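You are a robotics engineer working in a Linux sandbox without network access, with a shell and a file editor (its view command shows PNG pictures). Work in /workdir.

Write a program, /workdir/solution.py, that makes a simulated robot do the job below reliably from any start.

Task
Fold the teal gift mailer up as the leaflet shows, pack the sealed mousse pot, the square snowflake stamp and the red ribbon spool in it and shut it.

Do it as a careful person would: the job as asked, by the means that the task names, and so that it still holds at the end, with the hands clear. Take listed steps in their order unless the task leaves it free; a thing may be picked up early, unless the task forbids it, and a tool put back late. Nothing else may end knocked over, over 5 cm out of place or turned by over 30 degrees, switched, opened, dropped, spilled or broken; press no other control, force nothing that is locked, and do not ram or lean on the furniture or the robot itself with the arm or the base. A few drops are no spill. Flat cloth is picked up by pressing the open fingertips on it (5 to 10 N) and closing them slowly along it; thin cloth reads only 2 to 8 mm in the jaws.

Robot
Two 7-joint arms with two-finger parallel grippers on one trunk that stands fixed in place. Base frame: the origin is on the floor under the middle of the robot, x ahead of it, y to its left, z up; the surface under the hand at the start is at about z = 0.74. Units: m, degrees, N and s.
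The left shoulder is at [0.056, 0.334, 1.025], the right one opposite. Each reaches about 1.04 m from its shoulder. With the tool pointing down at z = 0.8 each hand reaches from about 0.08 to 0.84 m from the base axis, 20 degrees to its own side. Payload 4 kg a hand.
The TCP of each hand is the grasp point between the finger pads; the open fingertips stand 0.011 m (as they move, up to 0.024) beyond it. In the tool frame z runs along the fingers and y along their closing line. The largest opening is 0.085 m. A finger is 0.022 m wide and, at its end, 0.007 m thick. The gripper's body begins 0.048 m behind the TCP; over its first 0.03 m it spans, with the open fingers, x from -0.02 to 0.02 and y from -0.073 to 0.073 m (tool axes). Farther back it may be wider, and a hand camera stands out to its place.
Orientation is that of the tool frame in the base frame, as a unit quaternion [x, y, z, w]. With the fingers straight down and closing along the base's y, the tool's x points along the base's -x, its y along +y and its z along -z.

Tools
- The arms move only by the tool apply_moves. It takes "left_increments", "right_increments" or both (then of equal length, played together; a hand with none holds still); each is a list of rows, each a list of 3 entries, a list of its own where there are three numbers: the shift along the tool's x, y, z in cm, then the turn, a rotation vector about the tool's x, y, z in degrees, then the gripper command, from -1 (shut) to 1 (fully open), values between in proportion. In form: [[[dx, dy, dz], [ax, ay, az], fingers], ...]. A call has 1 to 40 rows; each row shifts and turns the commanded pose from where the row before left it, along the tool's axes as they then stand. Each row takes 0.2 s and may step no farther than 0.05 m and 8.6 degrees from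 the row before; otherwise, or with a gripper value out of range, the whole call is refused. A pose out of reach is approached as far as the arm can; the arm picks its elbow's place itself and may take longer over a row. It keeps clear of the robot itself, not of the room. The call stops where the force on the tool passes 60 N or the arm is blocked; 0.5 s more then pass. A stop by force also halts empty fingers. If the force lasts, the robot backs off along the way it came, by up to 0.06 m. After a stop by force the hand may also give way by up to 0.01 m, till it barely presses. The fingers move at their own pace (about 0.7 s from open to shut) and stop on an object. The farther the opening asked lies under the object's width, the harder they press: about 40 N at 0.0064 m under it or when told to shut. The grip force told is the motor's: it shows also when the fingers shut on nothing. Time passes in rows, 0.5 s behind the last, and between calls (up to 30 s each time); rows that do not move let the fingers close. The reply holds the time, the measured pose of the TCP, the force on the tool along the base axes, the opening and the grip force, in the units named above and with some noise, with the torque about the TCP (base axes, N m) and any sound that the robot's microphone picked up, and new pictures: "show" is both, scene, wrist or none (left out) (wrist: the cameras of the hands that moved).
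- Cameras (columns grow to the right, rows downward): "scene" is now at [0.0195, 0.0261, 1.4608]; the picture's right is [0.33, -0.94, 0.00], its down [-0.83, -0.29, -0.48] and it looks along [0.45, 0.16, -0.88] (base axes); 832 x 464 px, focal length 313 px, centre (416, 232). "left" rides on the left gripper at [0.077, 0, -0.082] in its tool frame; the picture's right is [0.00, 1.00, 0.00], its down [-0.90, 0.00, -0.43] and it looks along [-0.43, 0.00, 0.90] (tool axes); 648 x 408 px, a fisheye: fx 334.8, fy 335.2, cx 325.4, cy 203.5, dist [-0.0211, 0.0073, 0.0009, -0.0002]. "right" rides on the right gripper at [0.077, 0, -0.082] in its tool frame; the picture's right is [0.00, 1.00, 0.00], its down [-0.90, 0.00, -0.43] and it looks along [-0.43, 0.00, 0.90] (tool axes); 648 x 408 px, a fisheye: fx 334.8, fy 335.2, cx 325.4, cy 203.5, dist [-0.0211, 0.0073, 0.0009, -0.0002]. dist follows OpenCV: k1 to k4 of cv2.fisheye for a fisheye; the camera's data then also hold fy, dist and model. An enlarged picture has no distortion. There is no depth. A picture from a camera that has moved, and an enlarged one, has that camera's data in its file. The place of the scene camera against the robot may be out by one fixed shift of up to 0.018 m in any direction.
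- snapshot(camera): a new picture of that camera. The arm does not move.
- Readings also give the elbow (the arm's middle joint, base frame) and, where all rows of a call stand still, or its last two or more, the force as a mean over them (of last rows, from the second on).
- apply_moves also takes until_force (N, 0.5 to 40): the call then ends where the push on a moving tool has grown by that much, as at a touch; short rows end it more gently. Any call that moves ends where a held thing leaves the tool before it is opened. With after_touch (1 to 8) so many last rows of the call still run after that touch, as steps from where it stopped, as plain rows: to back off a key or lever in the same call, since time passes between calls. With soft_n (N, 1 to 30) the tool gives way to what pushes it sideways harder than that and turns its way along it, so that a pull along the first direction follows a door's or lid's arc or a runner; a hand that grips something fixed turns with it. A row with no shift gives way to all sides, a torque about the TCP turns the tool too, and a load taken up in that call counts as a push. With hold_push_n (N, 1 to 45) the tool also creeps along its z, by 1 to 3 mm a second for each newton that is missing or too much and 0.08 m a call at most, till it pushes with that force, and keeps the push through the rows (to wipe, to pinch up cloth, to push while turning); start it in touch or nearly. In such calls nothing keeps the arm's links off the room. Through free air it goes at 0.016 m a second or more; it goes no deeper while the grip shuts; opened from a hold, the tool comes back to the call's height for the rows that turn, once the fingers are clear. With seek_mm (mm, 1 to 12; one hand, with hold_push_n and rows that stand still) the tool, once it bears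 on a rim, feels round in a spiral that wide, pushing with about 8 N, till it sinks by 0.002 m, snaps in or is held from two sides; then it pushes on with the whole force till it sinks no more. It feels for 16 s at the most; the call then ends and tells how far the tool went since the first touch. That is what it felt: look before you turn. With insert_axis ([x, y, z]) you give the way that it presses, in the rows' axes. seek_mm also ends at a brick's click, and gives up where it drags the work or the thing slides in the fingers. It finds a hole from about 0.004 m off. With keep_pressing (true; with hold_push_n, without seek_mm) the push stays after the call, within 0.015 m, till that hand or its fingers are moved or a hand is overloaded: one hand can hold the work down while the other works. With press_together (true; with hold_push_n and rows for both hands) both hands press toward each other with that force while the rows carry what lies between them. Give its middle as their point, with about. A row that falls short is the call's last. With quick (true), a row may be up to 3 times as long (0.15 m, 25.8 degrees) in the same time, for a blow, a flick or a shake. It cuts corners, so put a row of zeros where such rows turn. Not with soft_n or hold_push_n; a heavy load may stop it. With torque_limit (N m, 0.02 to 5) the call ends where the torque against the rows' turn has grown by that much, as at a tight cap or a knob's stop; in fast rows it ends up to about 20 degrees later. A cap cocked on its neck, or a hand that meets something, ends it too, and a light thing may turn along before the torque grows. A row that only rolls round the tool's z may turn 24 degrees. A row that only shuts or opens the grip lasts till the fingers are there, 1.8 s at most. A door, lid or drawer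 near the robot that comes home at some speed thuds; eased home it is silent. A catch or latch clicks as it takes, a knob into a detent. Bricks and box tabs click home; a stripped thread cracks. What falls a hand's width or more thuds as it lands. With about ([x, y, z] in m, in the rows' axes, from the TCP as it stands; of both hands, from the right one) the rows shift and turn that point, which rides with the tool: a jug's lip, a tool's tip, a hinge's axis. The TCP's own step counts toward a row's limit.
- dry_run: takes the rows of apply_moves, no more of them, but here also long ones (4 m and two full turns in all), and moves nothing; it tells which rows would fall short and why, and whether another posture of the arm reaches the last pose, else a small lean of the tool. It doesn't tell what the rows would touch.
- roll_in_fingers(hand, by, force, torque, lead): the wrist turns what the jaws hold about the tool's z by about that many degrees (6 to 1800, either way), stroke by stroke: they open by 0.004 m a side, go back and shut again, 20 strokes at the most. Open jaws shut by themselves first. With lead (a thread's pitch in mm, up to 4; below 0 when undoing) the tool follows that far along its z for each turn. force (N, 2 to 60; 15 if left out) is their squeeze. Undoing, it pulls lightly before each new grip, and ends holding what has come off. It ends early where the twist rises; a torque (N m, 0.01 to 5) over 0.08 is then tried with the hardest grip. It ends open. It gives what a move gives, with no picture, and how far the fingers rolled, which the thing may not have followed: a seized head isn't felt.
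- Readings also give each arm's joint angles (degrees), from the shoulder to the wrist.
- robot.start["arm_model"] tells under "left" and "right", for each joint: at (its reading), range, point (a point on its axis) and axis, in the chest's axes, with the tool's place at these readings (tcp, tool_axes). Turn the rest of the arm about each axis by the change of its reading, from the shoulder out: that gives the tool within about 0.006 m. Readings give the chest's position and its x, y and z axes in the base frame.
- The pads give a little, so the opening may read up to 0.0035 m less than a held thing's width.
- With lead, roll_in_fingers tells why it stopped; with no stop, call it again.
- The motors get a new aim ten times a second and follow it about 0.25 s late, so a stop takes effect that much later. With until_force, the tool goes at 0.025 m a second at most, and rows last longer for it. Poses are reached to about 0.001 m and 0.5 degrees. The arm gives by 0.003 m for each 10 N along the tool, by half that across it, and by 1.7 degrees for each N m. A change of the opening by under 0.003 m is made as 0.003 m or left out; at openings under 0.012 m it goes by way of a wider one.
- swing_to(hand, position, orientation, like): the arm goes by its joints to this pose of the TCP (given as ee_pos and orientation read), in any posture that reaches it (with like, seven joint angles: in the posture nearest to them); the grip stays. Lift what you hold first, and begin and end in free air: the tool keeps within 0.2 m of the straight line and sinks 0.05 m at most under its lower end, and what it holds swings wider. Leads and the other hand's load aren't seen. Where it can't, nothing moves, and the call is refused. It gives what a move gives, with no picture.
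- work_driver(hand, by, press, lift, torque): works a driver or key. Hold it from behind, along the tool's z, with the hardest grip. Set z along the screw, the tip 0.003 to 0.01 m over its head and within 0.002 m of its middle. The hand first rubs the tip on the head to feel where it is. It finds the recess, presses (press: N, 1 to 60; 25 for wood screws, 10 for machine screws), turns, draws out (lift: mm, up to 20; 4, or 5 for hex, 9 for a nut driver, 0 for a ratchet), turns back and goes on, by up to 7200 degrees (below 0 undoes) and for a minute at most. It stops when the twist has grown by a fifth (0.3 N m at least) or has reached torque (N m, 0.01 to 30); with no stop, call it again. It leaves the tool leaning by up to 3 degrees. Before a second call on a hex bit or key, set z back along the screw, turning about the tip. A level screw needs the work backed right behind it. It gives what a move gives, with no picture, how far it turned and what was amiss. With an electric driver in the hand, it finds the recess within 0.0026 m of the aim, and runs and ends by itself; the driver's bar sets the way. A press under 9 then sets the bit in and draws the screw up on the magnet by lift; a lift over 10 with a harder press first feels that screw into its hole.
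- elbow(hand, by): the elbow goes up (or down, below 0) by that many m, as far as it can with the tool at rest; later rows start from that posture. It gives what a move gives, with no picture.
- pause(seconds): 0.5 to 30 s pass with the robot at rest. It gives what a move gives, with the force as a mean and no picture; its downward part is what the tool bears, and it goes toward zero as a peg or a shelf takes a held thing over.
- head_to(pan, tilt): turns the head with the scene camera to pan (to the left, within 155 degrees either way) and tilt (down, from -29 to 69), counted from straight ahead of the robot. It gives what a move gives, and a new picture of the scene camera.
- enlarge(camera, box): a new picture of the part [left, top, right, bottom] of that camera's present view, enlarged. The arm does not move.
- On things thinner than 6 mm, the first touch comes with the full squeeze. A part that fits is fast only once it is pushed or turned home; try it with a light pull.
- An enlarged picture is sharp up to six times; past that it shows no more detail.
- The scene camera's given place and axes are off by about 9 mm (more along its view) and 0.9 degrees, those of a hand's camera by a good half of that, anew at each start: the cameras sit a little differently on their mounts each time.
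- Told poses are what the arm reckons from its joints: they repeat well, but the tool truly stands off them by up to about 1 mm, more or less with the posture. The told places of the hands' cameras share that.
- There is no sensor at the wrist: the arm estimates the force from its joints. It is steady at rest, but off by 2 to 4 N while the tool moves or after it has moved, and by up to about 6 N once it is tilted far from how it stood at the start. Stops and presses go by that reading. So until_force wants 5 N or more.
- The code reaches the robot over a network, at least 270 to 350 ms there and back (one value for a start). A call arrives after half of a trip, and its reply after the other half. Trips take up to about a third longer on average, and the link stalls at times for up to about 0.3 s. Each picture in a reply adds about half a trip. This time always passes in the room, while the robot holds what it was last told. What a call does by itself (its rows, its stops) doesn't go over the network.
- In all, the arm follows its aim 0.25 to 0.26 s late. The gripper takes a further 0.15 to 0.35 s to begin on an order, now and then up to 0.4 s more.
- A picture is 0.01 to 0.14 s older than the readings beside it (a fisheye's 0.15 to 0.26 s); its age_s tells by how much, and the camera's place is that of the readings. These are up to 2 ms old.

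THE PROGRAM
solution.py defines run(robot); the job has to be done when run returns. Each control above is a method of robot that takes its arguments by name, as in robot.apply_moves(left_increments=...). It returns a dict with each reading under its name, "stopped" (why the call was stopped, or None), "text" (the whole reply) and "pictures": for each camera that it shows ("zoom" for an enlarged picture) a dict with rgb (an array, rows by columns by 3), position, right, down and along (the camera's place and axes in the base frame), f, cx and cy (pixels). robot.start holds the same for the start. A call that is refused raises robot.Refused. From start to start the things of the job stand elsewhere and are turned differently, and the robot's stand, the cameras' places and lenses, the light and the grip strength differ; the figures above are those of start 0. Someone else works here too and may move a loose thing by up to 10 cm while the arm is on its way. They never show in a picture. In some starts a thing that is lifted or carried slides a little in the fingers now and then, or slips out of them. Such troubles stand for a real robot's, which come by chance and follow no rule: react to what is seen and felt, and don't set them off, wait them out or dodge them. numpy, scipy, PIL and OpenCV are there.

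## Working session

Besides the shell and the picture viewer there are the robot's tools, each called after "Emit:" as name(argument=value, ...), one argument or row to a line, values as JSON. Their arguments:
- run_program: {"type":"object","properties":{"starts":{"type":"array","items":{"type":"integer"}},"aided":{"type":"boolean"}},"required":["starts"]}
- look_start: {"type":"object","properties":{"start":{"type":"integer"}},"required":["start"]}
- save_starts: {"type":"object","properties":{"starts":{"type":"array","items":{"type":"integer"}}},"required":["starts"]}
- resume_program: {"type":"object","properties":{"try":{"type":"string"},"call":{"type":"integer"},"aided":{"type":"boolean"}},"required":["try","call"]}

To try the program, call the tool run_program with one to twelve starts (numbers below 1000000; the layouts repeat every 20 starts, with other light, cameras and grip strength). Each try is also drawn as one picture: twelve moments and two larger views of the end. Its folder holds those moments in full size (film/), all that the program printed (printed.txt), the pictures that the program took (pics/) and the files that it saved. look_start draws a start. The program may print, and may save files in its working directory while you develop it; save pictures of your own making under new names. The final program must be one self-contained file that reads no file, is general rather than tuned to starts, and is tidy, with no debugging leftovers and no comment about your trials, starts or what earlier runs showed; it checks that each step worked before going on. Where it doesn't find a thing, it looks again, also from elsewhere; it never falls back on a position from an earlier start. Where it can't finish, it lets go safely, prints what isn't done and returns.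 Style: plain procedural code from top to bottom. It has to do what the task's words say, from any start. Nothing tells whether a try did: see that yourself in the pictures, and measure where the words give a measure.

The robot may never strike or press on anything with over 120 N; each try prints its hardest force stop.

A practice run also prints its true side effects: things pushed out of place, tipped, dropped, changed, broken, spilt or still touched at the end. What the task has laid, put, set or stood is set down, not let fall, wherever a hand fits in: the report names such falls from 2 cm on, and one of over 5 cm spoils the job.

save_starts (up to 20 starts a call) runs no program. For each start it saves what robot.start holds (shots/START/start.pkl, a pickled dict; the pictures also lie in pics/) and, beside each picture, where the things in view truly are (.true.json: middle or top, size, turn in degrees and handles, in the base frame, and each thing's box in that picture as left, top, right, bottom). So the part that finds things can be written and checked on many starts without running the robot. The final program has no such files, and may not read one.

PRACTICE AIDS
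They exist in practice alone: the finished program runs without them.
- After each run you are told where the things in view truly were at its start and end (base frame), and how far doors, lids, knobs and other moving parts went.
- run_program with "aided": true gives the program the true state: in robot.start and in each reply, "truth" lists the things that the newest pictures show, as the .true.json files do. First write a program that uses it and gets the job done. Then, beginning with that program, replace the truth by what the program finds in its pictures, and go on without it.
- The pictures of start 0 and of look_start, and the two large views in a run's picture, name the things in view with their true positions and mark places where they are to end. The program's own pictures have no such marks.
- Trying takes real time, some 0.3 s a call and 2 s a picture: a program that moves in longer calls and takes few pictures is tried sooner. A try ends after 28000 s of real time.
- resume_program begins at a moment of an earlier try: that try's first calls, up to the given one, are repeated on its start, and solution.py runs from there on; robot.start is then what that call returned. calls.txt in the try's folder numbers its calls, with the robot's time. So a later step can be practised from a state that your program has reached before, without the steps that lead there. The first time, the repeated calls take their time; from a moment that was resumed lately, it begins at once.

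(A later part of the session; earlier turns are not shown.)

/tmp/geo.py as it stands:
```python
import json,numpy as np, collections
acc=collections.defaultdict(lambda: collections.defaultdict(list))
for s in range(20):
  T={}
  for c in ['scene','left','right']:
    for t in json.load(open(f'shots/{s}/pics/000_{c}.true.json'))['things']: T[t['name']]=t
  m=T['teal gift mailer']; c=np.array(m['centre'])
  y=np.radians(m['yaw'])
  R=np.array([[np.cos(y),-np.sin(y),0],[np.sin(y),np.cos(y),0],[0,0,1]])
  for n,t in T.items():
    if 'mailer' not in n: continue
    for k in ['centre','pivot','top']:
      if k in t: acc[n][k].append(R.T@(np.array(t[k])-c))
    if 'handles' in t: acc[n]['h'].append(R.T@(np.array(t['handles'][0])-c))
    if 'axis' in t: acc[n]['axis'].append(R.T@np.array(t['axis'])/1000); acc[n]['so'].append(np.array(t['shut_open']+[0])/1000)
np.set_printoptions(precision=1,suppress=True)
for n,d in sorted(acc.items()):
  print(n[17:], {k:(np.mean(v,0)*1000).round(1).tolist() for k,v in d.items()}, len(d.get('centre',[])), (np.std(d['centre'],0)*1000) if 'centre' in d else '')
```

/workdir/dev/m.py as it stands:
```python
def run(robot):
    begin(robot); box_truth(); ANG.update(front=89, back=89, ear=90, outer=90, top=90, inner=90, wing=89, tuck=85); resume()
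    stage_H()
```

```bash
cd /workdir/dev; cat b.sh; cat lib0.py lib1.py
```

```text
./mk.sh lib0.py lib1.py sA.py sB.py sC.py sD.py sE.py sF.py sG.py sH.py m.py
import numpy as np, pickle, time
from scipy.spatial.transform import Rotation as Rot
np.set_printoptions(precision=4, suppress=True, linewidth=160)
S = {}
def begin(robot):
    S["robot"] = robot; S["last"] = robot.start; S["n"] = 0; S["truth"] = {}
    note(robot.start)
    for h in ("left", "right"):
        sync(h)
        S[h + "_g"] = float(np.clip(robot.start[h + "_gripper_width"] / 0.0853 * 2 - 1, -1, 1))
        if S[h + "_g"] < -0.93: S[h + "_g"] = -1.0
def note(r):
    if "left_ee_pos" in r: S["last"] = r
    for t in r.get("truth", []) or []:
        S["truth"][t["name"].replace("teal gift mailer ", "")] = dict(t, at=r.get("t"))
    return r
def meas(h):
    r = S["last"]
    return np.array(r[h + "_ee_pos"]), Rot.from_quat(r[h + "_orientation"]).as_matrix()
def sync(h):
    S[h] = meas(h)
def call(name, **k):
    S["n"] += 1
    return note(getattr(S["robot"], name)(**k))
def interp(a, b, n):
    rv = Rot.from_matrix(a[1].T @ b[1]).as_rotvec()
    return [(a[0] + (b[0] - a[0]) * i / n, a[1] @ Rot.from_rotvec(rv * i / n).as_matrix()) for i in range(1, n + 1)]
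def nsteps(a, b, step, turn):
    return int(max(1, np.ceil(np.linalg.norm(b[0] - a[0]) / step), np.ceil(np.degrees(Rot.from_matrix(a[1].T @ b[1]).magnitude()) / turn)))
def rows_of(a, poses, g):
    out = []
    for i, b in enumerate(poses):
        out.append([(a[1].T @ (b[0] - a[0]) * 100).tolist(), np.degrees(Rot.from_matrix(a[1].T @ b[1]).as_rotvec()).tolist(), float(g[i] if np.ndim(g) else g)])
        a = b
    return out
def go(left=None, right=None, step=0.03, turn=7.0, lg=None, rg=None, **k):
    """left/right: list of (p,R) way points, equal number"""
    W = {h: ([w] if isinstance(w, tuple) else w) for h, w in (("left", left), ("right", right)) if w is not None}
    m = max(len(v) for v in W.values()); W = {h: list(v) + [v[-1]] * (m - len(v)) for h, v in W.items()}
    if lg is not None: S["left_g"] = lg
    if rg is not None: S["right_g"] = rg
    P = {h: [] for h in W}; cur = {h: S[h] for h in W}
    for i in range(len(next(iter(W.values())))):
        n = max(nsteps(cur[h], W[h][i], step, turn) for h in W)
        for h in W:
            P[h] += interp(cur[h], W[h][i], n); cur[h] = W[h][i]
    N = len(next(iter(P.values())))
    for s in range(0, N, 40):
        a = {h + "_increments": rows_of(S[h], P[h][s:s + 40], S[h + "_g"]) for h in W}
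        kk = dict(k)
        if s + 40 < N: kk.pop("show", None)
        r = call("apply_moves", **a, **kk)
        for h in W: S[h] = P[h][s:s + 40][-1]
        for h in W:
            e = np.linalg.norm(meas(h)[0] - S[h][0]) * 1000; f = np.linalg.norm(r[h + "_force"]); ea = np.degrees(Rot.from_matrix(meas(h)[1].T @ S[h][1]).magnitude())
            if not r["stopped"] and (e > 4 + f / 1.1 or ea > 6):
                print(f"  SHORT [{S['n']}] {h} by {e:.0f}mm {ea:.0f}deg F={f:.0f} q={r[h + '_joint angles']}"); sync(h)
        if r["stopped"]:
            print("  stopped:", r["stopped"][:70]) if "as was asked" not in r["stopped"] else None
            for h in W: sync(h)
            break
    return r
def Rz(d): return Rot.from_euler("z", d, degrees=True).as_matrix()
def Rx(d): return Rot.from_euler("x", d, degrees=True).as_matrix()
def Ry(d): return Rot.from_euler("y", d, degrees=True).as_matrix()
DOWN = np.diag([-1.0, 1.0, -1.0])
def tip_len(w):
    y = 0.037 - (0.0853 - w) / 2
    return 0.011 + np.sqrt(0.0575 ** 2 - y * y) - 0.044
def gcmd(w): return float(np.clip(w / 0.0853 * 2 - 1, -1, 1))
SHORT = dict(zip(("left ", "right ", "front ear", "back ear", "outer wall", "inner wall", "wall top", "lid wing", "front wall", "back wall", "tuck flap"), ("L", "R", "fe", "be", "o", "i", "t", "w", "F", "B", "T")))
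def angles():
    t = S["last"].get("t"); out = []
    for n, v in sorted(S["truth"].items()):
        if "now" in v and v["at"] == t:
            for a, b in SHORT.items(): n = n.replace(a, b)
            if abs(v["now"] - S.get("was" + n, 0)) > 1.5: out.append(f"{n}={v['now']:.0f}"); S["was" + n] = v["now"]
    return " ".join(out)
def show(tag, *hs):
    r = S["last"]
    s = f"[{S['n']}] t={r['t']:.1f} {tag}:"
    for h in hs:
        p, R = meas(h)
        s += f" {h[0]} p={p} err={((p - S[h][0]) * 1000).round(1)} F={np.array(r[h + '_force'])} w={r[h + '_gripper_width']}"
    print(s)
def box_truth():
    T = S["truth"]; m = T["teal gift mailer"]
    c = np.array(m["centre"]); c[2] = 0.74
    return c, Rz(m["yaw"])
PIV = {"front wall": (0, -56.5), "back wall": (0, 56.5), "left outer wall": (-93.2, 0), "right outer wall": (93.2, 0)}
def box_truth():
    T = S["truth"]; m = T["teal gift mailer"]
    c = np.array(m["centre"][:2]); yaw = np.radians(m["yaw"])
    A, b = [[1, 0, 0], [0, 1, 0], [0, 0, 0.1]], [0, 0, 0]
    R = Rz(m["yaw"])[:2, :2]
    for n, l in PIV.items():
        if n in T and T[n]["at"] == m["at"]:
            v = R @ np.array(l) / 1000; e = np.array(T[n]["pivot"][:2]) - c - v
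            A += [[1, 0, -v[1]], [0, 1, v[0]]]; b += list(e)
    d = np.linalg.lstsq(np.array(A), np.array(b), rcond=None)[0]
    S["c"], S["B"] = np.r_[c + d[:2], 0.74], Rz(np.degrees(yaw + d[2]))
    return S["c"], S["B"]
def P(x, y, z): return S["c"] + S["B"] @ np.array([x, y, z]) / 1000
def tip(p, R, w=0, off=(0, 0)): return (p - R @ np.array([off[0], off[1], tip_len(w)]), R)
def where(h, w=0, off=(0, 0)): m = meas(h); return (S["B"].T @ (m[0] + m[1] @ np.array([off[0], off[1], tip_len(w)]) - S["c"]) * 1000).round(1)
def force(h): return (S["B"].T @ S["last"][h + "_force"]).round(1)
def ang(n): t = S["truth"].get(n); return t["now"] if t and t["at"] == S["last"]["t"] else None
W = 0.0853
YA = Rz(90) @ DOWN
def YB(s): return DOWN if s > 0 else Rz(180) @ DOWN
HAND = {1: "right", -1: "left"}
TIP = np.array([[x, y * k, -s] for x in (-11, 11) for k in (-1, 1) for y, s in ((4, 0), (6.5, 2.5), (13, 7))], float)
def sind(a): return np.sin(np.radians(a))
def cosd(a): return np.cos(np.radians(a))
def T(p, R, w=0): return tip(P(*p), S["B"] @ R, w)
def touch(X, n, R):
    n = np.array(n, float)
    return np.array(X, float) + n * (-(TIP @ R.T) @ n).max()
def mv(way, **k):
    """way: {side: [(p,R[,w]),...]} in the box frame"""
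    g = {("lg" if s < 0 else "rg"): gcmd(v) for s, v in k.pop("w", {}).items()}
    for i in range(3):
        r = go(**{HAND[s]: [T(*q) for q in v] for s, v in way.items()}, **g, **k)
        if not (r["stopped"] and "left the tool" in r["stopped"]): break
    return r
def st(tag, *ss):
    print(f"[{S['n']}] t={S['last']['t']:.0f} {tag}", *[f"{HAND[s][0]}:{where(HAND[s], S['last'][HAND[s]+'_gripper_width'])} F{force(HAND[s])}" for s in ss], "|", angles())
def boxst():
    c0, B0 = S["c"].copy(), S["B"].copy(); c, B = box_truth()
    print("   box moved", (B0.T @ (c - c0) * 1000).round(1)[:2], round(np.degrees(np.arctan2((B0.T @ B)[1, 0], (B0.T @ B)[0, 0])), 1), "tilt", S["truth"]["teal gift mailer"]["tilt"])
def on_card(x, y, R, z=2.5): return (touch((x, y, z), (0, 0, 1), R), R)
def up(q, d): return (q[0] + [0, 0, d],) + tuple(q[1:])
def add(q, d): return (q[0] + np.array(d, float),) + tuple(q[1:])
def sink(q, d): return (q[0] + [0, 0, -d],) + tuple(q[1:])
def here(s):
    p, R = S[HAND[s]]; w = max(0, (S[HAND[s] + "_g"] + 1) / 2 * W)
    return (S["B"].T @ (p + R[:, 2] * tip_len(w) - S["c"]) * 1000, S["B"].T @ R, w)
def rot(axis, a): return Rot.from_rotvec(np.array(axis, float) * np.radians(a)).as_matrix()
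Z = np.array([0, 0, 1.0])
def hook(H, d, r, a, R, depth, over, w=W):
    """inner tip edge of the outer finger on the panel hinged at H (edge r along d), raised by a"""
    d = np.array(d, float); rad = lambda t: d * cosd(t) + Z * sind(t)
    n = d * sind(a) - Z * cosd(a)
    E = np.r_[H, 1.25] + rad(a) * r + n * 1.25
    tilt = np.degrees(np.arctan2(-R[:, 2] @ d, -R[2, 2]))
    X = E - depth * rad(max(a, 90 - tilt)) - over * rad(min(a, 30)) * 1.0
    return (X - R[:, 1] * np.sign(R[:, 1] @ d) * w * 500, R, w)
def mir(p, sx=1, sy=1): return [(x * sx, y * sy) for x, y in p]
def sym(p): return p + mir(p[::-1], -1)
EAR = [(90, 59.6), (139, 59.6), (142.5, 63.6), (142.5, 96), (118.5, 110), (90, 111.5)]
WING = [(82, 117), (88, 118), (100, 125), (112, 136), (121, 149), (128, 163), (132, 180), (132, 199), (82, 217)]
PAN = {"base": (None, None, None, sym([(93.2, -56.5), (93.2, 56.5)])),
       "front": ("base", (0, -56.5), (0, -1), sym([(91, -56.5), (91, -115.2), (10.5, -115.2), (7.4, -107.8), (0.1, -104.7)])),
       "back": ("base", (0, 56.5), (0, 1), sym([(91, 56.5), (91, 114.6)])),
       "lid": ("back", (0, 114.6), (0, 1), sym([(82.2, 114.6), (82.2, 224)])),
       "tuck": ("lid", (0, 224), (0, 1), sym([(77, 224), (77, 252.4), (75.3, 260.8), (70.6, 268), (63.4, 272.7), (55, 274.4)]))}
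for s, n in ((1, "R"), (-1, "L")):
    PAN[n + "fear"] = ("front", (90 * s, 0), (s, 0), mir(EAR, s, -1))
    PAN[n + "bear"] = ("back", (90 * s, 0), (s, 0), mir(EAR, s, 1))
    PAN[n + "outer"] = ("base", (93.2 * s, 0), (s, 0), mir([(93.2, -57.6), (151.2, -57.6), (151.2, 57.6), (93.2, 57.6)], s))
    PAN[n + "top"] = (n + "outer", (151.2 * s, 0), (s, 0), mir([(151.2, -53.4), (158, -53.4), (158, 53.4), (151.2, 53.4)], s))
    PAN[n + "inner"] = (n + "top", (158 * s, 0), (s, 0), mir([(158, -53.4), (214.2, -50.6), (214.2, -40), (217.4, -39), (217.4, -20), (214.2, -19), (214.2, 19), (217.4, 20), (217.4, 39), (214.2, 40), (214.2, 50.6), (158, 53.4)], s))
    PAN[n + "wing"] = ("lid", (82 * s, 0), (s, 0), mir(WING, s))
def frames(ang):
    F = {}
    for n, (par, h, d, _) in PAN.items():
        if par is None: F[n] = (np.eye(3), np.zeros(3)); continue
        a = ang.get(n, ang.get(n[1:], ang.get(n[2:], 0)))
        h = np.r_[h, 1.25]; R = Rot.from_rotvec(np.cross(np.r_[d, 0], [0, 0, 1]) * np.radians(a)).as_matrix()
        F[n] = (F[par][0] @ R, F[par][0] @ (h - R @ h) + F[par][1])
    return F
def pt(ang, n, x, y, z=1.25): R, t = frames(ang)[n]; return R @ [x, y, z] + t
def face(ang, n, x, y, R):
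    Rp, t = frames(ang)[n]
    return (touch(Rp @ [x, y, 0] + t, -Rp[:, 2], R), R)
ANG = {}; BUSY = set(); FAKE = False
def busy(*n): BUSY.clear(); BUSY.update(n)
def side(s): return "R" if s > 0 else "L"
def parked(s): return (np.array([s * 210.0, -40, 130]), Ry(s * 15) @ YA)
def resume():
    if FAKE: mv({s: [up(parked(s), 150), parked(s)] for s in (1, -1)}, w={1: 0, -1: 0})
```

```bash
cd /workdir/dev; for f in sA.py sB.py sC.py sD.py sE.py sF.py sG.py sH.py m.py; do echo "## $f"; cat $f; done
```

```text
## sA.py
def yaw_of(B): return np.degrees(np.arctan2(B[1, 0], B[0, 0]))
def stage_A(goal):
    for i in range(3):
        c, B = box_truth(); d = -90 - yaw_of(B); shift = np.r_[goal, 0.74] - c
        if abs(d) < 3 and np.linalg.norm(shift) < 0.01: break
        at = (-122, 0); R = YB(-1)
        mv({-1: [((*at, 60), R, W), ((*at, 10), R, W)]}, w={-1: W}, step=0.04, turn=8)
        mv({-1: [((*at, -5), R, W)]}, step=0.004)
        way = [tip(c + shift * k + Rz(d * k) @ B @ np.r_[at, -5] / 1000, Rz(d * k) @ B @ R, W) for k in np.linspace(0, 1, 5)[1:]]
        go(left=way, step=0.02, turn=5); st("dragged", -1)
        for j in range(2): go(left=(way[-1][0] + [0, 0, 0.06], way[-1][1]))
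        c, B = box_truth(); print("A", c, yaw_of(B))
## sB.py
def B_push(a, over, depth, tilt=18):
    R = Ry(np.interp(a, (55, 90), (0, 18))) @ Rx(tilt) @ YB(1)
    return hook((np.interp(a, (55, 90), (25, 55)), -56.5), (0, -1, 0), 58.7, a, R, depth, over)
def B_hold(): return on_card(0, 10, Ry(-27) @ Rx(-24) @ YA)
def stage_B():
    box_truth(); hold = B_hold(); start = B_push(0, -7, 1.2, 6)
    mv({-1: [up(hold, 80), up(hold, 12)], 1: [up(start, 80), up(start, 12)]}, w={1: W, -1: 0}, step=0.04, turn=8)
    mv({-1: [sink(hold, 17)], 1: [start]}, step=0.004); st("hold", 1, -1)
    mv({-1: [add(hold, (0, -7, -17))], 1: [B_push(0, 11, 1.2, 6)]}, step=0.003); st("in", 1, -1)
    mv({1: [B_push(a, 11, 1.2, 6) for a in range(4, 50, 4)]}, step=0.004); st("up", 1)
    mv({-1: [add(hold, (0, -2, -17))], 1: [B_push(48, -8, 0, 6), B_push(30, -8, 0), B_push(14, -8, 12)]}, step=0.01); st("rel", 1)
    for A in ((14, 20, 25, 30, 35, 40), (50, 60, 70, 80, 90), (100, 110, 120, 130, 141)):
        mv({1: [B_push(a, np.interp(a, (30, 60), (6, 3)), 12) for a in A]}, step=0.006 if A[0] < 45 else 0.01); st(A[-1], 1, -1)
    call("pause", seconds=5); st("dwell", 1)
    mv({1: [B_push(a, 0, 12) for a in (125, 110, 95, 80, 65)]}, step=0.015); st("let go", 1)
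    mv({1: [add(B_push(65, 0, 12), (20, -10, 70))], -1: [up(hold, 90)]}); boxst()
## sC.py
def C_push(a, over, depth, tilt=18):
    R = Ry(-np.interp(a, (55, 80), (0, 12))) @ Rz(np.interp(a, (55, 80), (20, 0))) @ Rx(-tilt) @ YB(-1)
    return hook((-107, 56.5), (0, 1, 0), 151.7, a, R, depth, over)
def C_hold(): return on_card(10, 10, Ry(33) @ YA)
def C_hold2(): return on_card(138, 0, Ry(35) @ YA)
def stage_C():
    box_truth(); hold = C_hold(); start = C_push(0, -7, 1.2, 6)
    mv({1: [up(hold, 90), up(hold, 12)], -1: [up(start, 90), up(start, 12)]}, w={1: 0, -1: W}, step=0.04, turn=8)
    mv({1: [sink(hold, 14)], -1: [start]}, step=0.004); st("hold", 1, -1)
    mv({-1: [C_push(0, 5, 1.2, 6)]}, step=0.003); st("in", 1, -1)
    for A in ((2, 4, 7, 10, 15, 20, 25, 30, 35, 40),):
        mv({-1: [C_push(a, 5, 1.2, 6) for a in A]}, step=0.01); st(A[-1], -1)
    mv({-1: [C_push(a, -10, 0, 18 - a * 0.3) for a in (40, 30, 20, 10)] + [C_push(6, -10, 14)]}, step=0.02); st("rel", -1)
    for A in ((6, 10, 15, 20, 25, 30, 35, 40, 50, 60, 70, 78),):
        mv({-1: [C_push(a, np.interp(a, (30, 60), (4, 0)), np.interp(a, (30, 60), (14, 20))) for a in A]}, step=0.012); st(A[-1], 1, -1)
    call("pause", seconds=2)
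    mv({-1: [C_push(a, 0, 20) for a in (70, 60, 50, 40, 32)]}, step=0.02); st("back", -1)
    h2 = C_hold2()
    mv({1: [up(hold, 12), up(h2, 12)]}); mv({1: [sink(h2, 12)]}, step=0.004); st("hold2", 1, -1); boxst()
    for A in ((40, 50, 60, 70, 80, 90, 100, 110, 120, 130, 140), (147,)):
        mv({-1: [C_push(a, 0, 22) for a in A]}, step=0.02); st(A[-1], 1, -1)
    call("pause", seconds=8); st("dwell", -1)
    mv({-1: [C_push(a, 0, 22) for a in (130, 120, 110, 100, 90, 80, 75)]}, step=0.025); st("let go", -1)
    mv({-1: [add(C_push(75, 0, 22), (-70, 0, 20))], 1: [up(h2, 60)]}); boxst()
## sD.py
def D_push(s, f, a, over=0):
    n = side(s) + ("fear" if f < 0 else "bear")
    R = Ry(s * (np.interp(a, (60, 130), (45, 35)) if f > 0 else 20)) @ Rx(np.interp(a, (30, 130), (-8, 14) if f > 0 else (8, -4))) @ YA
    return face(dict(ANG, **{n: a}), n, s * 130, f * np.interp(a, (0, 90, 150), (80, 74, 80)), R)
def D_hold(s): return on_card(-s * 24, 0, Ry(-s * 17) @ YA)
def stage_D(s, tops=(160, 160)):
    box_truth(); hold = D_hold(s); over = (hold[0] + [0, -15, 90], Ry(-s * 17) @ Rx(5) @ YA)
    for f, top in zip((1, -1), tops):
        n = side(s) + ("fear" if f < 0 else "bear")
        start = D_push(s, f, -20); pre = add(start, (s * 50, 0, 20)); busy()
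        if f > 0:
            mv({s: [(parked(s)[0], pre[1]), pre], -s: [over, up(hold, 12)]}, w={1: 0, -1: 0}, step=0.04, turn=8)
            mv({s: [start], -s: [sink(hold, 8)]}, step=0.008)
        else: mv({s: [add(here(s), (s * 30, 0, 0)), pre, start]}, step=0.03, turn=8)
        busy(n)
        mv({s: [D_push(s, f, a) for a in list(range(0, top, 15)) + [top]]}, step=0.012); st(top, s)
        call("pause", seconds=5); st("dwell", s)
        mv({s: [D_push(s, f, a) for a in range(top - 15, 60, -15)] + [add(D_push(s, f, 60), (s * 25, 0, 15))]}, step=0.015); st("let go", s)
        ANG[n] = 92
    busy(); mv({s: [parked(s)], -s: [over, parked(-s)]}, step=0.04); boxst()
def shift_box(goal):
    c, B = box_truth(); d = B.T @ (np.r_[goal, 0.74] - c) * 1000; R = Ry(15) @ YA
    q = on_card(10, -5, R)
    mv({1: [up(q, 100), up(q, 12)]}, w={1: 0}, step=0.04, turn=8); mv({1: [sink(q, 5)]}, step=0.005); mv({1: [add(sink(q, 5), d)], -1: [add(here(-1), d)]}, step=0.015); mv({1: [add(up(q, 100), d), add(parked(1), d)]}); boxst()
## sE.py
FING = np.array([(0, 0), (4, 0), (6.5, 2.5), (13, 7)], float)
def stand_walls():
    box_truth(); hold = D_hold(1); over = (hold[0] + [0, -15, 90], Ry(-17) @ Rx(5) @ YA); busy()
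    R = Ry(25) @ Rx(-5) @ YA
    q = lambda a: face(dict(ANG, back=a), "Rwing", 102, 186, R)
    mv({1: [add(q(58), (100, -60, 0)), add(q(58), (90, 0, 0)), q(58)], -1: [over, up(hold, 12)]}, w={1: 0, -1: 0}, step=0.04, turn=8)
    mv({-1: [sink(hold, 10)]}, step=0.008); busy("Rwing", "lid", "tuck")
    mv({1: [q(a) for a in (70, 80, 90, 100)]}, step=0.015); st("back", 1)
    mv({1: [q(a) for a in (85, 70)] + [add(q(70), (90, 0, 0))]}, step=0.03); st("let go", 1); ANG["back"] = 80; busy()
    R = Ry(20) @ Rx(10) @ YA
    q = lambda a: face(dict(ANG, front=a), "front", 50, -101, R)
    mv({1: [parked(1), add(q(55), (40, -10, 60)), q(55)]}, step=0.04); busy("front")
    mv({1: [q(a) for a in (70, 80, 90, 98)]}, step=0.008); st("front", 1)
    mv({1: [q(a) for a in (85, 65)] + [add(q(65), (40, -10, 70))]}, step=0.02); st("let go", 1); ANG["front"] = 80; busy()
def E_roll(s, th, psi, lean, w, d=36):
    """inner finger on the inner wall's outer face"""
    k = side(s); Rp, t = frames({k + "outer": th, k + "top": psi / 2, k + "inner": psi / 2})[k + "inner"]
    X = Rp @ [s * (158 + d), 0, 0] + t; n = -Rp[:, 2]; R = Ry(s * lean) @ YA
    out = np.array([s * cosd(lean), 0, -sind(lean)])
    X = X + n * max(-(-y * out - z * R[:, 2]) @ n for y, z in FING)
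    if w is None: w = (94.7 - s * X[0]) / cosd(lean)
    return (X + out * w / 2, R, w / 1000)
def turned(q, R, about):
    about = np.array(about, float)
    return (about + R @ (q[0] - about), R @ q[1]) + tuple(q[2:])
def E_pinch(s, a, w, out=0):
    R = Ry(s * 22) @ YB(s)
    q = (np.array([s * 40.0, -56.5, 28]) - R[:, 2] * out, R, w)
    return turned(q, Rx(90 - a), (0, -56.5, 1.25))
def E_under(s, a, back=0, lean=40):
    rad = lambda t: np.array([s * cosd(t), 0, sind(t)])
    X = np.array([s * 93.2, 0, 0]) + 122 * rad(a) - 20 * rad(max(a, 90 - lean)) + [s * back, 0, 0]
    R = Ry(s * lean) @ YA
    return (X + 13 * rad(-lean) + 7 * R[:, 2], R, 0)
def sounds(r): return [l for l in r['text'].splitlines() if 'sound' in l or 'click' in l]
def stage_E(s):
    k = side(s); flap = (k + "outer", k + "top", k + "inner"); box_truth(); busy(); a0 = ANG["front"]
    start = E_under(s, 15, 25)
    mv({-s: [E_pinch(-s, a0, 0.03, 110), E_pinch(-s, a0, 0.03, 50)], s: [up(start, 100), up(start, 40)]}, w={s: 0, -s: 0.03}, step=0.04, turn=8)
    mv({-s: [E_pinch(-s, a0, 0.03)], s: [start]}, step=0.015); busy("front")
    mv({-s: [E_pinch(-s, a0, 0)]}, w={-s: 0}); st("pinch", -s)
    hold = E_pinch(-s, 90, 0); busy("front", *flap)
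    mv({-s: [up(turned(E_pinch(-s, a0 - 5, 0), Ry(-s * 4.5), hold[0]), 15)]}, step=0.006); st("raised", -s)
    mv({s: [E_under(s, 15)]}, step=0.01); st("under", s)
    mv({-s: [sink(hold, 3)]}, step=0.006); st("down", s, -s); ANG["front"] = 90
    for A in ((20, 30, 40), (50, 60, 70)):
        mv({s: [E_under(s, a) for a in A]}, step=0.012); st(A[-1], s, -s)
    mv({s: [E_roll(s, 65, 8, 35, 57, 44)]}, w={s: 0.057}, step=0.01); st("open", s)
    for A in (((80, 12), (91, 15)), ((91, 30), (91, 45), (91, 60)), ((91, 75), (91, 90))):
        mv({s: [E_roll(s, th, psi, 35, 57, np.interp(psi, (30, 90), (44, 36))) for th, psi in A]}, step=0.01); st(A[-1], s)
    for psi in (105, 120, 135, 150, 165, 180):
        q = E_roll(s, 90, psi, 35 * (180 - psi) / 90, None)
        r = mv({s: [q]}, w={s: q[2]}, step=0.003, turn=2); st(f"{psi} w={q[2]*1000:.1f}/{r[HAND[s]+'_gripper_width']} g={r[HAND[s]+'_grip_force']} {sounds(r)}", s)
    r = mv({s: [q]}, w={s: 0.0075}); st(f"tight {r[HAND[s]+'_gripper_width']} g={r[HAND[s]+'_grip_force']} {sounds(r)}", s)
    if not sounds(r):
        R = Rx(48) @ YA; w = 0.0135; busy("front", *flap, k + "fear", k + "bear")
        r = mv({s: [(np.array([s * 89.6, 0, 24]), YA, w)]}, w={s: w}); st(f"loose {sounds(r)}", s)
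        mv({s: [(np.array([s * 89.6, 37, 27]), R, w)]}, step=0.005, turn=5); w = 0.0085
        mv({s: [(np.array([s * 89.8, 37, 27]), R, w)]}, w={s: w})
        for z in (21, 15, 12, 9, 6, 3):
            r = mv({s: [(np.array([s * 89.8, 37, z]), R, w)]}, step=0.003); st(f"down {z} {sounds(r)}", s)
            if sounds(r): break
    leave_wall(s)
def leave_wall(s):
    q = here(s); p = q[0].copy(); p[2] = 26; q = (p, q[1], 0.03)
    mv({s: [q], -s: [E_pinch(-s, 90, 0.03)]}, w={s: 0.03, -s: 0.03})
    mv({s: [add(q, -q[1][:, 2] * 30 + [0, 0, 50]), parked(s)], -s: [E_pinch(-s, 90, 0.03, 70), parked(-s)]}); st("left"); boxst()
## sF.py
ITEMS = (("sealed mousse pot", 0.046, (0, 24), 0, 18), ("square snowflake stamp", 0.040, (-46, -17), 10, 0), ("red ribbon spool", 0.044, (46, -16), -10, 0))
def stage_F():
    for name, size, (x, y), ly, lx in ITEMS:
        box_truth(); t = S["truth"][name]; p = np.r_[t["centre"][:2], 0.74 + 0.011]
        yaw = ((t["yaw"] + 45) % 90 - 45) if "stamp" in name else 0
        R = Rz(yaw - 90) @ Rx(lx) @ YA; w = size - 0.003
        at = lambda h: tip(p + [0, 0, h], R, w)
        go(right=[at(0.12), at(0.05)], rg=gcmd(size + 0.022), step=0.04); go(right=at(0), step=0.015)
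        r = go(right=at(0), rg=gcmd(w)); r = call("pause", seconds=0.5); print(name, r["right_gripper_width"], r["right_grip_force"])
        Rp = Ry(ly) @ Rx(lx) @ YA; z = 11 + 2.5 + size * 500 * abs(sind(ly)) - 0.5
        go(right=[at(0.10), T((x, y - 10, 110), Rp, w), T((x, y, 70), Rp, w)], step=0.04)
        r = mv({1: [((x, y, z + 8), Rp, w)]}, step=0.015); r = mv({1: [((x, y, z), Rp, w)]}, step=0.003); st(f"set {r['right_gripper_width']} {r['right_grip_force']}", 1)
        r = go(right=S["right"], rg=gcmd(size + 0.008))
        mv({1: [((x, y, 50), Rp, w), ((x, y - 10, 110), Rp, w)]}, step=0.02)
        print("   at", (S["B"].T @ (np.array(S["truth"][name]["centre"]) - S["c"]) * 1000).round(1), S["truth"][name]["tilt"])
    mv({1: [parked(1)]}, w={1: 0}); boxst()
## sG.py
def G_lid(w, out=0):
    R = Ry(-65) @ YB(-1)
    return turned((np.array([-64.0, 56.5, 103]) - R[:, 2] * out, R, w), Rx(ANG["back"] - 90), (0, 56.5, 1.25))
def G_tuck(a):
    R = Ry(33) @ Rx(np.interp(a, (30, 150), (-8, 12))) @ YA
    return face(dict(ANG, tuck=a), "tuck", -5, 224 + np.interp(a, (0, 90, 150), (32, 36, 32)), R)
def G_wing(s, a):
    R = Rz(s * np.interp(a, (30, 150), (10, -14))) @ Ry(s * 68) @ YB(s); n = side(s) + "wing"
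    return face(dict(ANG, **{n: a}), n, s * (82 + np.interp(a, (0, 90, 150), (31, 34, 31))), 178, R)
def stage_G_tuck(top=182):
    box_truth(); busy()
    start = G_tuck(-25)
    mv({-1: [G_lid(0.03, 130), G_lid(0.03, 90)], 1: [add(start, (150, -40, 60)), up(start, 40)]}, w={-1: 0.03, 1: 0}, step=0.04, turn=8)
    mv({-1: [G_lid(0.03)], 1: [start]}, step=0.015); busy("lid", "Lwing", "tuck")
    mv({-1: [G_lid(0)]}, w={-1: 0}); st("pinch", -1)
    for A in ((0, 20, 40, 60, 75, 90), (105, 120, 135, 150), (160, 170, top)):
        mv({1: [G_tuck(a) for a in A]}, step=0.012); st(A[-1], 1, -1)
    call("pause", seconds=7); st("dwell", 1)
    mv({1: [G_tuck(a) for a in (165, 150, 135, 120, 105, 90, 75)] + [add(G_tuck(75), (0, -20, 30))]}, step=0.015); st("let go", 1); ANG["tuck"] = 100; busy("lid", "Lwing")
    mv({1: [add(G_tuck(75), (150, -60, 30))]}); boxst()
def stage_G_wing(s, top=165):
    n = side(s) + "wing"; start = G_wing(s, -25)
    mv({s: [add(start, (s * 70, -10, 40)), add(start, (s * 35, 0, 10))]}, w={s: 0}, step=0.04, turn=8); mv({s: [start]}, step=0.015); BUSY.add(n)
    for A in ((0, 20, 40, 60, 75, 90), (105, 120, 135, 150, top)):
        mv({s: [G_wing(s, a) for a in A]}, step=0.012); st(A[-1], s, -s)
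    call("pause", seconds=5); st("dwell", s)
    mv({s: [G_wing(s, a) for a in (150, 135, 120, 105, 90, 75, 60)] + [add(G_wing(s, 60), (s * 50, 0, 20))]}, step=0.015); st("let go", s); ANG[n] = 92
def stage_G():
    stage_G_tuck(); stage_G_wing(1)
    mv({-1: [G_lid(0.03)]}, w={-1: 0.03}); mv({-1: [G_lid(0.03, 90)]}); busy(); box_truth()
    mv({1: [parked(1), E_pinch(1, 89, 0.02, 70)]}, w={1: 0.02}, step=0.04, turn=8); mv({1: [E_pinch(1, 89, 0.02, 8)]}, step=0.015); busy("front")
    mv({1: [E_pinch(1, 89, 0, 8)]}, w={1: 0}); mv({1: [sink(E_pinch(1, 89, 0, 8), 3)]})
    stage_G_wing(-1, 175)
    mv({1: [E_pinch(1, 89, 0.02, 8)]}, w={1: 0.02}); mv({1: [E_pinch(1, 89, 0.02, 70), parked(1)], -1: [parked(-1)]}); boxst()
## sH.py
def peek():
    c, B = S["c"], S["B"]; boxst(); S["c"], S["B"] = c, B
def H_tuck(a, t):
    R = Ry(20) @ Rx(np.interp(a, (0, 40), (0, 6))) @ YA
    X = pt(dict(ANG, back=np.interp(a, (0, 10), (89, 91)), lid=a, tuck=t), "tuck", -25, 224 + 30, 0)
    return (X - R @ TIP[np.argmax((TIP @ R.T) @ [0, 0.3, -1])], R)
def H_stop(gap):
    R = Rz(-12) @ Ry(-60) @ YA
    return (touch((-25, 57.75 + gap, 42), (0, 1, 0), R), R)
def stage_H():
    box_truth(); busy(); ANG["lid"] = 0
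    mv({1: [add(H_tuck(0, 80), (150, -40, 45)), up(H_tuck(0, 80), 25)], -1: [add(H_stop(20), (-150, 0, 100)), add(H_stop(20), (-60, 0, 35))]}, w={1: 0, -1: 0}, step=0.04, turn=8)
    busy("lid", "tuck", "Lwing", "Rwing", "back")
    mv({1: [H_tuck(0, 80), H_tuck(0, 95)], -1: [H_stop(8), H_stop(0)]}, step=0.008); st("on", 1, -1)
    for A in ((5, 10, 15, 20), (25, 30, 35, 40), (45, 50, 55), (58, 61), (64, 67), (69, 71)):
        give = lambda a: np.interp(a, (10, 50), (0, 3.5))
        mv({1: [add(H_tuck(a, np.interp(a, (0, 50), (95, 112))), (0, give(a), 0)) for a in A], -1: [H_stop(-give(a)) for a in A]}, step=0.008); st(A[-1], 1, -1); peek()
        if force("right")[2] > 16: return
    q = here(1); mv({1: [add(q, (0, -12, 0)), add(q, (0, -25, 5))], -1: [H_stop(10), add(H_stop(20), (-60, 0, 35))]}, step=0.006); st("off"); boxst()
    R = Ry(10) @ YA; top = lambda a: face(dict(ANG, back=91, lid=a), "lid", 0, 200, R)
    mv({1: [add(q, (0, -25, 70)), top(55)], -1: [parked(-1)]})
    for a in (70, 78, 85, 90, 93):
        r = mv({1: [top(a)]}, step=0.006); st(f"{a} {sounds(r)}", 1)
        if force("right")[2] > 20: return
    call("pause", seconds=3)
    mv({1: [top(80)]}, step=0.006); st("up", 1)
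    mv({1: [up(top(80), 90), parked(1)]}); call("pause", seconds=10); st("off"); boxst()
## m.py
def run(robot):
    begin(robot); box_truth(); ANG.update(front=89, back=89, ear=90, outer=90, top=90, inner=90, wing=89, tuck=85); resume()
    stage_H()
```

```bash
cd /workdir/dev; for f in fake.py geo.py kin.py cam.py chk.py; do echo "## $f"; cat $f; done
```

```text
## fake.py
"""kinematic stand-in: python3 fake.py [cx cy]; checks solution.py's rows against its ANG / BUSY"""
import sys, numpy as np, geo, kin
from scipy.spatial.transform import Rotation as Rot
G = {}
exec(open("/workdir/solution.py").read(), G)
class Fake:
    class Refused(Exception): pass
    def __init__(s, c):
        s.c = np.r_[c, 0.74]; s.t = 0; s.n = 0
        s.q = dict(left=np.array([-42.2, 27.1, -71.6, 89.4, 25.9, 82.3, 148.9]), right=np.array([-1.0, 34.0, -40.3, 77.1, 21.7, 76.7, 140.7]))
        s.p = {h: kin.fk(h, s.q[h]) for h in s.q}; s.w = dict(left=0.0853, right=0.0853); s.start = s.reply()
    def reply(s):
        r = dict(t=s.t, stopped=None, text="", pictures={}, truth=[dict(name="teal gift mailer", centre=list(s.c), yaw=-90, tilt=0)])
        for n, p in (("sealed mousse pot", (0.374, -0.161)), ("square snowflake stamp", (0.442, -0.169)), ("red ribbon spool", (0.557, -0.13))): r["truth"].append(dict(name=n, centre=[*p, 0.752], yaw=-80, tilt=0))
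        for h in s.q: r.update({h + "_ee_pos": list(s.p[h][0]), h + "_orientation": Rot.from_matrix(s.p[h][1]).as_quat(), h + "_force": np.zeros(3), h + "_gripper_width": s.w[h], h + "_grip_force": 0, h + "_elbow": 0, h + "_joint angles": s.q[h].round()})
        return r
    def snapshot(s, **k): s.n += 1; return s.reply()
    enlarge = snapshot
    def pause(s, seconds): s.n += 1; s.t += seconds; return s.reply()
    def apply_moves(s, **k):
        s.n += 1; B = geo.Rz(-90); bad = {}
        rows = {h: k[h + "_increments"] for h in s.q if h + "_increments" in k}; N = len(next(iter(rows.values())))
        for i in range(N):
            for h, rr in rows.items():
                d, a, g = rr[i]; p, R = s.p[h]; assert np.linalg.norm(d) <= 5 and np.linalg.norm(a) <= 8.6
                s.p[h] = (p + R @ np.array(d) / 100, R @ Rot.from_rotvec(np.radians(a)).as_matrix())
                s.w[h] += np.clip((g + 1) / 2 * 0.0853 - s.w[h], -0.024, 0.024) * (i > 0 or N == 1)
                s.q[h], e = kin.ik(h, *s.p[h], s.q[h], 10)
                wr = np.linalg.norm(kin.fk(h, s.q[h], True)[2][5] - kin.fk(h, s.q[h], True)[2][1])
                if e > 2e-3: bad[h + " IK"] = (i, round(e * 1000), s.q[h].round().tolist())
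            Q = {h: (B.T @ (s.p[h][0] + s.p[h][1][:, 2] * G["tip_len"](s.w[h]) - s.c) * 1000, B.T @ s.p[h][1], s.w[h] * 1000) for h in s.q}
            for h in rows:
                for kk, v in geo.clear(G["ANG"], *Q[h], lim=3, skip=G["BUSY"]).items():
                    if kk.startswith(("pad", "fol")) and Q[h][0][2] < 22 and (kk.endswith(("base", "table")) or G["ANG"].get(kk.split("/")[1], 0) == 0 and kk.endswith(("outer", "top", "inner"))): continue
                    if v < bad.get(h + " " + kk, (0, 99))[1]: bad[h + " " + kk] = (i, v)
            d = geo.between(Q["left"], Q["right"])
            if d < bad.get("hands", (0, 15))[1]: bad["hands"] = (i, d)
        for h, rr in rows.items(): s.w[h] = (rr[-1][2] + 1) / 2 * 0.0853
        s.t += N * 0.2 + 0.9
        if bad: sys.stdout.write(f"!! call {s.n} line {[f.lineno for f in __import__('traceback').extract_stack() if f.name.startswith(('stage', 'shift', 'run'))][-1]} ({N} rows): {bad}\n")
        return s.reply()
G["print"] = lambda *a, **k: None
rob = Fake([float(v) for v in sys.argv[1:3]] or (0.48, 0.14)); G["FAKE"] = True
G["run"](rob); print("calls", rob.n, "time", round(rob.t))
## geo.py
"""offline clearance checker; everything in mm, box frame"""
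import numpy as np, cv2
from scipy.spatial.transform import Rotation as Rot
from scipy.spatial import cKDTree
from scipy.ndimage import distance_transform_edt, map_coordinates
def Rz(d): return Rot.from_euler("z", d, degrees=True).as_matrix()
def Rx(d): return Rot.from_euler("x", d, degrees=True).as_matrix()
def Ry(d): return Rot.from_euler("y", d, degrees=True).as_matrix()
DOWN = np.diag([-1.0, 1.0, -1.0])
def mir(p, sx=1, sy=1): return [(x * sx, y * sy) for x, y in p]
def sym(p): return p + mir(p[::-1], -1)
EAR = [(90, 59.6), (139, 59.6), (142.5, 63.6), (142.5, 96), (118.5, 110), (90, 111.5)]
WING = [(82, 117), (88, 118), (100, 125), (112, 136), (121, 149), (128, 163), (132, 180), (132, 199), (82, 217)]
PAN = {"base": (None, None, None, sym([(93.2, -56.5), (93.2, 56.5)])),
       "front": ("base", (0, -56.5), (0, -1), sym([(91, -56.5), (91, -115.2), (10.5, -115.2), (7.4, -107.8), (0.1, -104.7)])),
       "back": ("base", (0, 56.5), (0, 1), sym([(91, 56.5), (91, 114.6)])),
       "lid": ("back", (0, 114.6), (0, 1), sym([(82.2, 114.6), (82.2, 224)])),
       "tuck": ("lid", (0, 224), (0, 1), sym([(77, 224), (77, 252.4), (75.3, 260.8), (70.6, 268), (63.4, 272.7), (55, 274.4)]))}
for s, n in ((1, "R"), (-1, "L")):
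    PAN[n + "fear"] = ("front", (90 * s, 0), (s, 0), mir(EAR, s, -1))
    PAN[n + "bear"] = ("back", (90 * s, 0), (s, 0), mir(EAR, s, 1))
    PAN[n + "outer"] = ("base", (93.2 * s, 0), (s, 0), mir([(93.2, -57.6), (151.2, -57.6), (151.2, 57.6), (93.2, 57.6)], s))
    PAN[n + "top"] = (n + "outer", (151.2 * s, 0), (s, 0), mir([(151.2, -53.4), (158, -53.4), (158, 53.4), (151.2, 53.4)], s))
    PAN[n + "inner"] = (n + "top", (158 * s, 0), (s, 0), mir([(158, -53.4), (214.2, -50.6), (214.2, -40), (217.4, -39), (217.4, -20), (214.2, -19), (214.2, 19), (217.4, 20), (217.4, 39), (214.2, 40), (214.2, 50.6), (158, 53.4)], s))
    PAN[n + "wing"] = ("lid", (82 * s, 0), (s, 0), mir(WING, s))
def frames(ang):
    F = {}
    for n, (par, h, d, _) in PAN.items():
        if par is None: F[n] = (np.eye(3), np.zeros(3)); continue
        a = ang.get(n, ang.get(n[1:], ang.get(n[2:], 0)))
        h = np.r_[h, 1.25]; R = Rot.from_rotvec(np.cross(np.r_[d, 0], [0, 0, 1]) * np.radians(a)).as_matrix()
        F[n] = (F[par][0] @ R, F[par][0] @ (h - R @ h) + F[par][1])
    return F
def pt(ang, n, x, y, z=1.25): R, t = frames(ang)[n]; return R @ [x, y, z] + t
SDF = {}
for n, v in PAN.items():
    im = np.zeros((1400, 1400), np.uint8); cv2.fillPoly(im, [np.round((np.array(v[3]) + 350) * 2).astype(np.int32)], 1)
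    SDF[n] = (distance_transform_edt(1 - im) / 2).astype(np.float32)
def boxpts(x0, x1, y0, y1, z0, z1, d=3):
    g = [np.linspace(a, b, int(np.ceil(abs(b - a) / d)) + 1) for a, b in ((x0, x1), (y0, y1), (z0, z1))]
    X = np.stack(np.meshgrid(*g, indexing="ij"), -1); m = np.ones(X.shape[:3], bool); m[1:-1, 1:-1, 1:-1] = False
    return X[m]
def link(a, b, r, hx):
    a, b = np.array(a), np.array(b); L = np.linalg.norm(b - a); u = (b - a) / L; v = np.array([-u[1], u[0]])
    q = boxpts(-hx, hx, -r, r, 0, L); out = [np.c_[q[:, 0], a + q[:, 1:2] * v + q[:, 2:3] * u]]
    for c in (a, b):
        for t in np.arange(0, 6.28, 0.5): out.append(np.array([[x, c[0] + r * np.cos(t), c[1] + r * np.sin(t)] for x in np.linspace(-hx, hx, 9)]))
    return np.vstack(out)
_G = {}
def gripper(w):
    """points by part, origin at the middle of the finger tips, tool axes"""
    w = round(w)
    if w in _G: return _G[w]
    ly = 37 - (85.3 - w) / 2; L = np.array([ly, np.sqrt(57.5 ** 2 - ly * ly)]); A = np.array([13.2, 60.9]); K = A + L; tipz = K[1] + 44.5
    t = np.arctan2(37, 44) - np.arctan2(L[0], L[1]); D = np.array([30.6, 54.9])
    C = D + np.array([[np.cos(t), -np.sin(t)], [np.sin(t), np.cos(t)]]) @ [31.5, -3.76]; Fo = K + [18, -6.5]
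    pad = np.vstack([boxpts(-11, 11, w / 2, w / 2 + 6.5, tipz - 37.5, tipz, 1.5)])
    fol = np.vstack([boxpts(-11, 11, w / 2 + 6.5, w / 2 + 13, tipz - 38, tipz - 7, 2), link(K, Fo, 6, 14), link(K + [0, 10], Fo, 4, 13)])
    kn = np.vstack([link(A, K, 6, 19.5), link(Fo, C, 6, 8), link(D, C, 6, 12)])
    th = np.linspace(0, 6.28, 70); cyl = np.array([[38 * np.cos(a), 38 * np.sin(a), z] for a in th for z in np.arange(-10, 42, 3)] + [[46 * np.cos(a), 46 * np.sin(a), z] for a in th for z in np.arange(-200, -10, 5)])
    body = np.vstack([cyl, boxpts(-22, 22, -42, 42, 35, 62), boxpts(-20, 20, -20, 20, 60, 73), boxpts(-56, -34, -17, 17, 12.5, 54.5)])
    cam = np.vstack([boxpts(62, 92, -20, 20, 27.5, 62.5), boxpts(38, 80, -45, 45, -37.5, 2.5), boxpts(36, 70, -15, 15, 0, 30)])
    two = lambda p: np.vstack([p, p * [1, -1, 1]])
    _G[w] = {k: v - [0, 0, tipz] for k, v in dict(padP=pad, padM=pad * [1, -1, 1], fol=two(fol), knuckle=two(kn), body=body, cam=cam).items()}
    return _G[w]
def clear(ang, p, R, w, lim=8, skip=()):
    F = frames(ang); out = {}
    for part, q in gripper(w).items():
        X = q @ R.T + p
        if X[:, 2].min() < lim and not part.startswith("pad"): out[part + "/table"] = X[:, 2].min()
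        for n, (Rp, t) in F.items():
            if n in skip: continue
            Y = (X - t) @ Rp; dz = np.abs(Y[:, 2] - 1.25) - 1.25; m = dz < lim
            if not m.any(): continue
            d2 = map_coordinates(SDF[n], [(Y[m, 1] + 350) * 2, (Y[m, 0] + 350) * 2], order=1, mode="nearest")
            d = np.where(d2 > 0, np.hypot(d2, np.maximum(dz[m], 0)), dz[m]).min()
            if d < lim: out[part + "/" + n] = d
    return {k: round(float(v), 1) for k, v in out.items()}
def between(a, b):
    A = np.vstack(list(gripper(a[2]).values())) @ a[1].T + a[0]; B = np.vstack(list(gripper(b[2]).values())) @ b[1].T + b[0]
    return round(float(cKDTree(A[::2]).query(B[::2])[0].min()), 1)
def draw(ang, hands, views=((0, 0), (90, 0), (0, 90), (30, 30)), sc=1.1, size=460):
    F = frames(ang); ims = []
    for az, el in views:
        V = Rx(el - 90) @ Rz(-az); im = np.full((size, size, 3), 255, np.uint8)
        pr = lambda X: np.round(np.c_[size / 2 + sc * (X @ V.T)[:, 0], size * 0.8 - sc * (X @ V.T)[:, 1] - (size * 0.2 if el > 60 else 0)]).astype(np.int32)
        for (p, R, w), col in zip(hands, ((200, 120, 120), (120, 120, 220))):
            for u, v in pr(np.vstack(list(gripper(w).values())) @ R.T + p):
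                if 0 <= u < size and 0 <= v < size: im[v, u] = col
        for n, v in PAN.items():
            X = np.c_[v[3], np.full(len(v[3]), 1.25)] @ F[n][0].T + F[n][1]; cv2.polylines(im, [pr(X)], True, (0, 110, 0), 1, cv2.LINE_AA)
        ims.append(im)
    return np.hstack(ims)
if __name__ == "__main__":
    a = dict(front=84, back=140)
    h = (np.array([-130, -25, 2.5]), Ry(-40) @ DOWN, 0); h2 = (np.array([30, 20, 40]), Rx(-30) @ Rz(-90) @ DOWN, 0)
    print(clear(a, *h), clear(a, *h2), between(h, h2)); cv2.imwrite("/tmp/g.png", draw(a, [h, h2]))
## kin.py
import numpy as np, pickle
from scipy.spatial.transform import Rotation as Rot
from scipy.optimize import least_squares
MODEL = pickle.load(open('/workdir/shots/0/start.pkl','rb'))['arm_model']
CHEST = np.array([0,0,1.0248])
def rotm(a,t):
    K=np.array([[0,-a[2],a[1]],[a[2],0,-a[0]],[-a[1],a[0],0]]); return np.eye(3)+np.sin(t)*K+(1-np.cos(t))*K@K
def fk(h,q,full=False):
    m=MODEL[h]; R=np.eye(3); t=CHEST.copy(); pts=[]; axs=[]
    for i in range(7):
        a=np.array(m['axis'][i]); a=a/np.linalg.norm(a); p=np.array(m['point'][i])
        pts.append(R@p+t); axs.append(R@a)
        Ri=rotm(a,np.radians(q[i]-m['at'][i])); t=t+R@(p-Ri@p); R=R@Ri
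    P=R@np.array(m['tcp'])+t; T=R@np.array(m['tool_axes']).T
    return (P,T,np.array(pts),np.array(axs)) if full else (P,T)
LO=np.array([-175,-126,-175,2,-175,-117,-175.]); HI=np.array([175,126,175,145,175,117,175.])
def ik(h,p,R,q0,iters=60):
    q=np.array(q0,float)
    for it in range(iters):
        P,T,pts,axs=fk(h,q,True)
        e=np.r_[p-P,0.3*Rot.from_matrix(R@T.T).as_rotvec()]
        J=np.r_[np.cross(axs,P-pts).T,0.3*axs.T]
        dq=J.T@np.linalg.solve(J@J.T+1e-4*np.eye(6),e)
        q=np.clip(q+np.degrees(dq)*min(1,0.4/(np.abs(dq).max()+1e-9)),LO,HI)
        if np.linalg.norm(e)<1e-4: break
    return q,np.linalg.norm(e)
def margin(q): return np.min(np.minimum(q-LO,HI-q))
def best(h,p,R,n=40,seed=0):
    rng=np.random.default_rng(seed); out=[]
    for i in range(n):
        q0=np.array([rng.uniform(-90,60),rng.uniform(10,90),rng.uniform(-120,60),rng.uniform(40,110),rng.uniform(-90,90),rng.uniform(20,100),rng.uniform(-170,170)])
        q,e=ik(h,p,R,q0)
        if e<1e-3:
            el=fk(h,q,True)[2][3]; out.append((margin(q),q,el))
    return out
if __name__=='__main__':
    np.set_printoptions(precision=3,suppress=True)
    print(fk('left',[-25.0, 114.9, -156.1, 112.9, 83.9, 117.2, 175.5],True)[::2])
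    print(fk('right',[-12.5, 65.8, -95.5, 95.3, 65.3, 92.7, 175.1]))
    for h in ('left','right'): print(fk(h,np.zeros(7),True))
## cam.py
import json, numpy as np, cv2
from PIL import Image
def load(path):
    d=json.load(open(path.replace('.png','.json'))); d={k:(np.array(v) if isinstance(v,list) else v) for k,v in d.items()}
    d['rgb']=np.array(Image.open(path).convert('RGB')); return d
def project(c,P):
    q=np.asarray(P,float)-c['position']; x=q@c['right']; y=q@c['down']; z=q@c['along']
    if c.get('model')=='fisheye':
        r=np.hypot(x,y)+1e-12; t=np.arctan2(r,z); k=c['dist']; td=t*(1+k[0]*t**2+k[1]*t**4+k[2]*t**6+k[3]*t**8)
        return np.stack([c['cx']+c['f']*td*x/r, c['cy']+c['fy']*td*y/r],-1)
    return np.stack([c['cx']+c['f']*x/z, c['cy']+c['f']*y/z],-1)
def rect(c,o,B,xr,yr,res,z=0.0):
    xs=np.arange(xr[0],xr[1],res); ys=np.arange(yr[1],yr[0],-res)
    X,Y=np.meshgrid(xs,ys); P=o+np.stack([X,Y,np.full_like(X,z)],-1)@B.T
    uv=project(c,P).astype(np.float32)-0.5
    return cv2.remap(c['rgb'],uv[...,0],uv[...,1],cv2.INTER_CUBIC)
## chk.py
import geo, cv2, numpy as np
for f in ("lib0.py", "lib1.py", "sA.py", "sB.py", "sC.py", "sD.py", "sE.py", "sF.py", "sG.py", "sH.py"):
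    try: src = open(f).read()
    except FileNotFoundError: continue
    exec(src)
def mm(q): return (np.array(q[0], float), q[1], (q[2] * 1000 if len(q) > 2 else 0))
def rep(tag, ang, *qs, lim=6):
    print(tag, *[geo.clear(ang, *mm(q), lim=lim) for q in qs], geo.between(mm(qs[0]), mm(qs[1])) if len(qs) > 1 else "")
def pic(ang, *qs, name="/tmp/g.png"): cv2.imwrite(name, geo.draw(ang, [mm(q) for q in qs]))
```

```bash
cd /workdir/dev; sed -i 's/R = Rz(-12) @ Ry(-60) @ YA/R = Rz(-12) @ Ry(-55) @ YA/; s/(69, 71)):/(69,)):/' sH.py; sh b.sh; python3 fake.py 0.496 0.139
```

```text
!! call 2 line 386 (10 rows): {'left IK': (5, 11, [-47.0, 88.0, -93.0, 59.0, 35.0, 92.0, 175.0])}
calls 20 time 51
```

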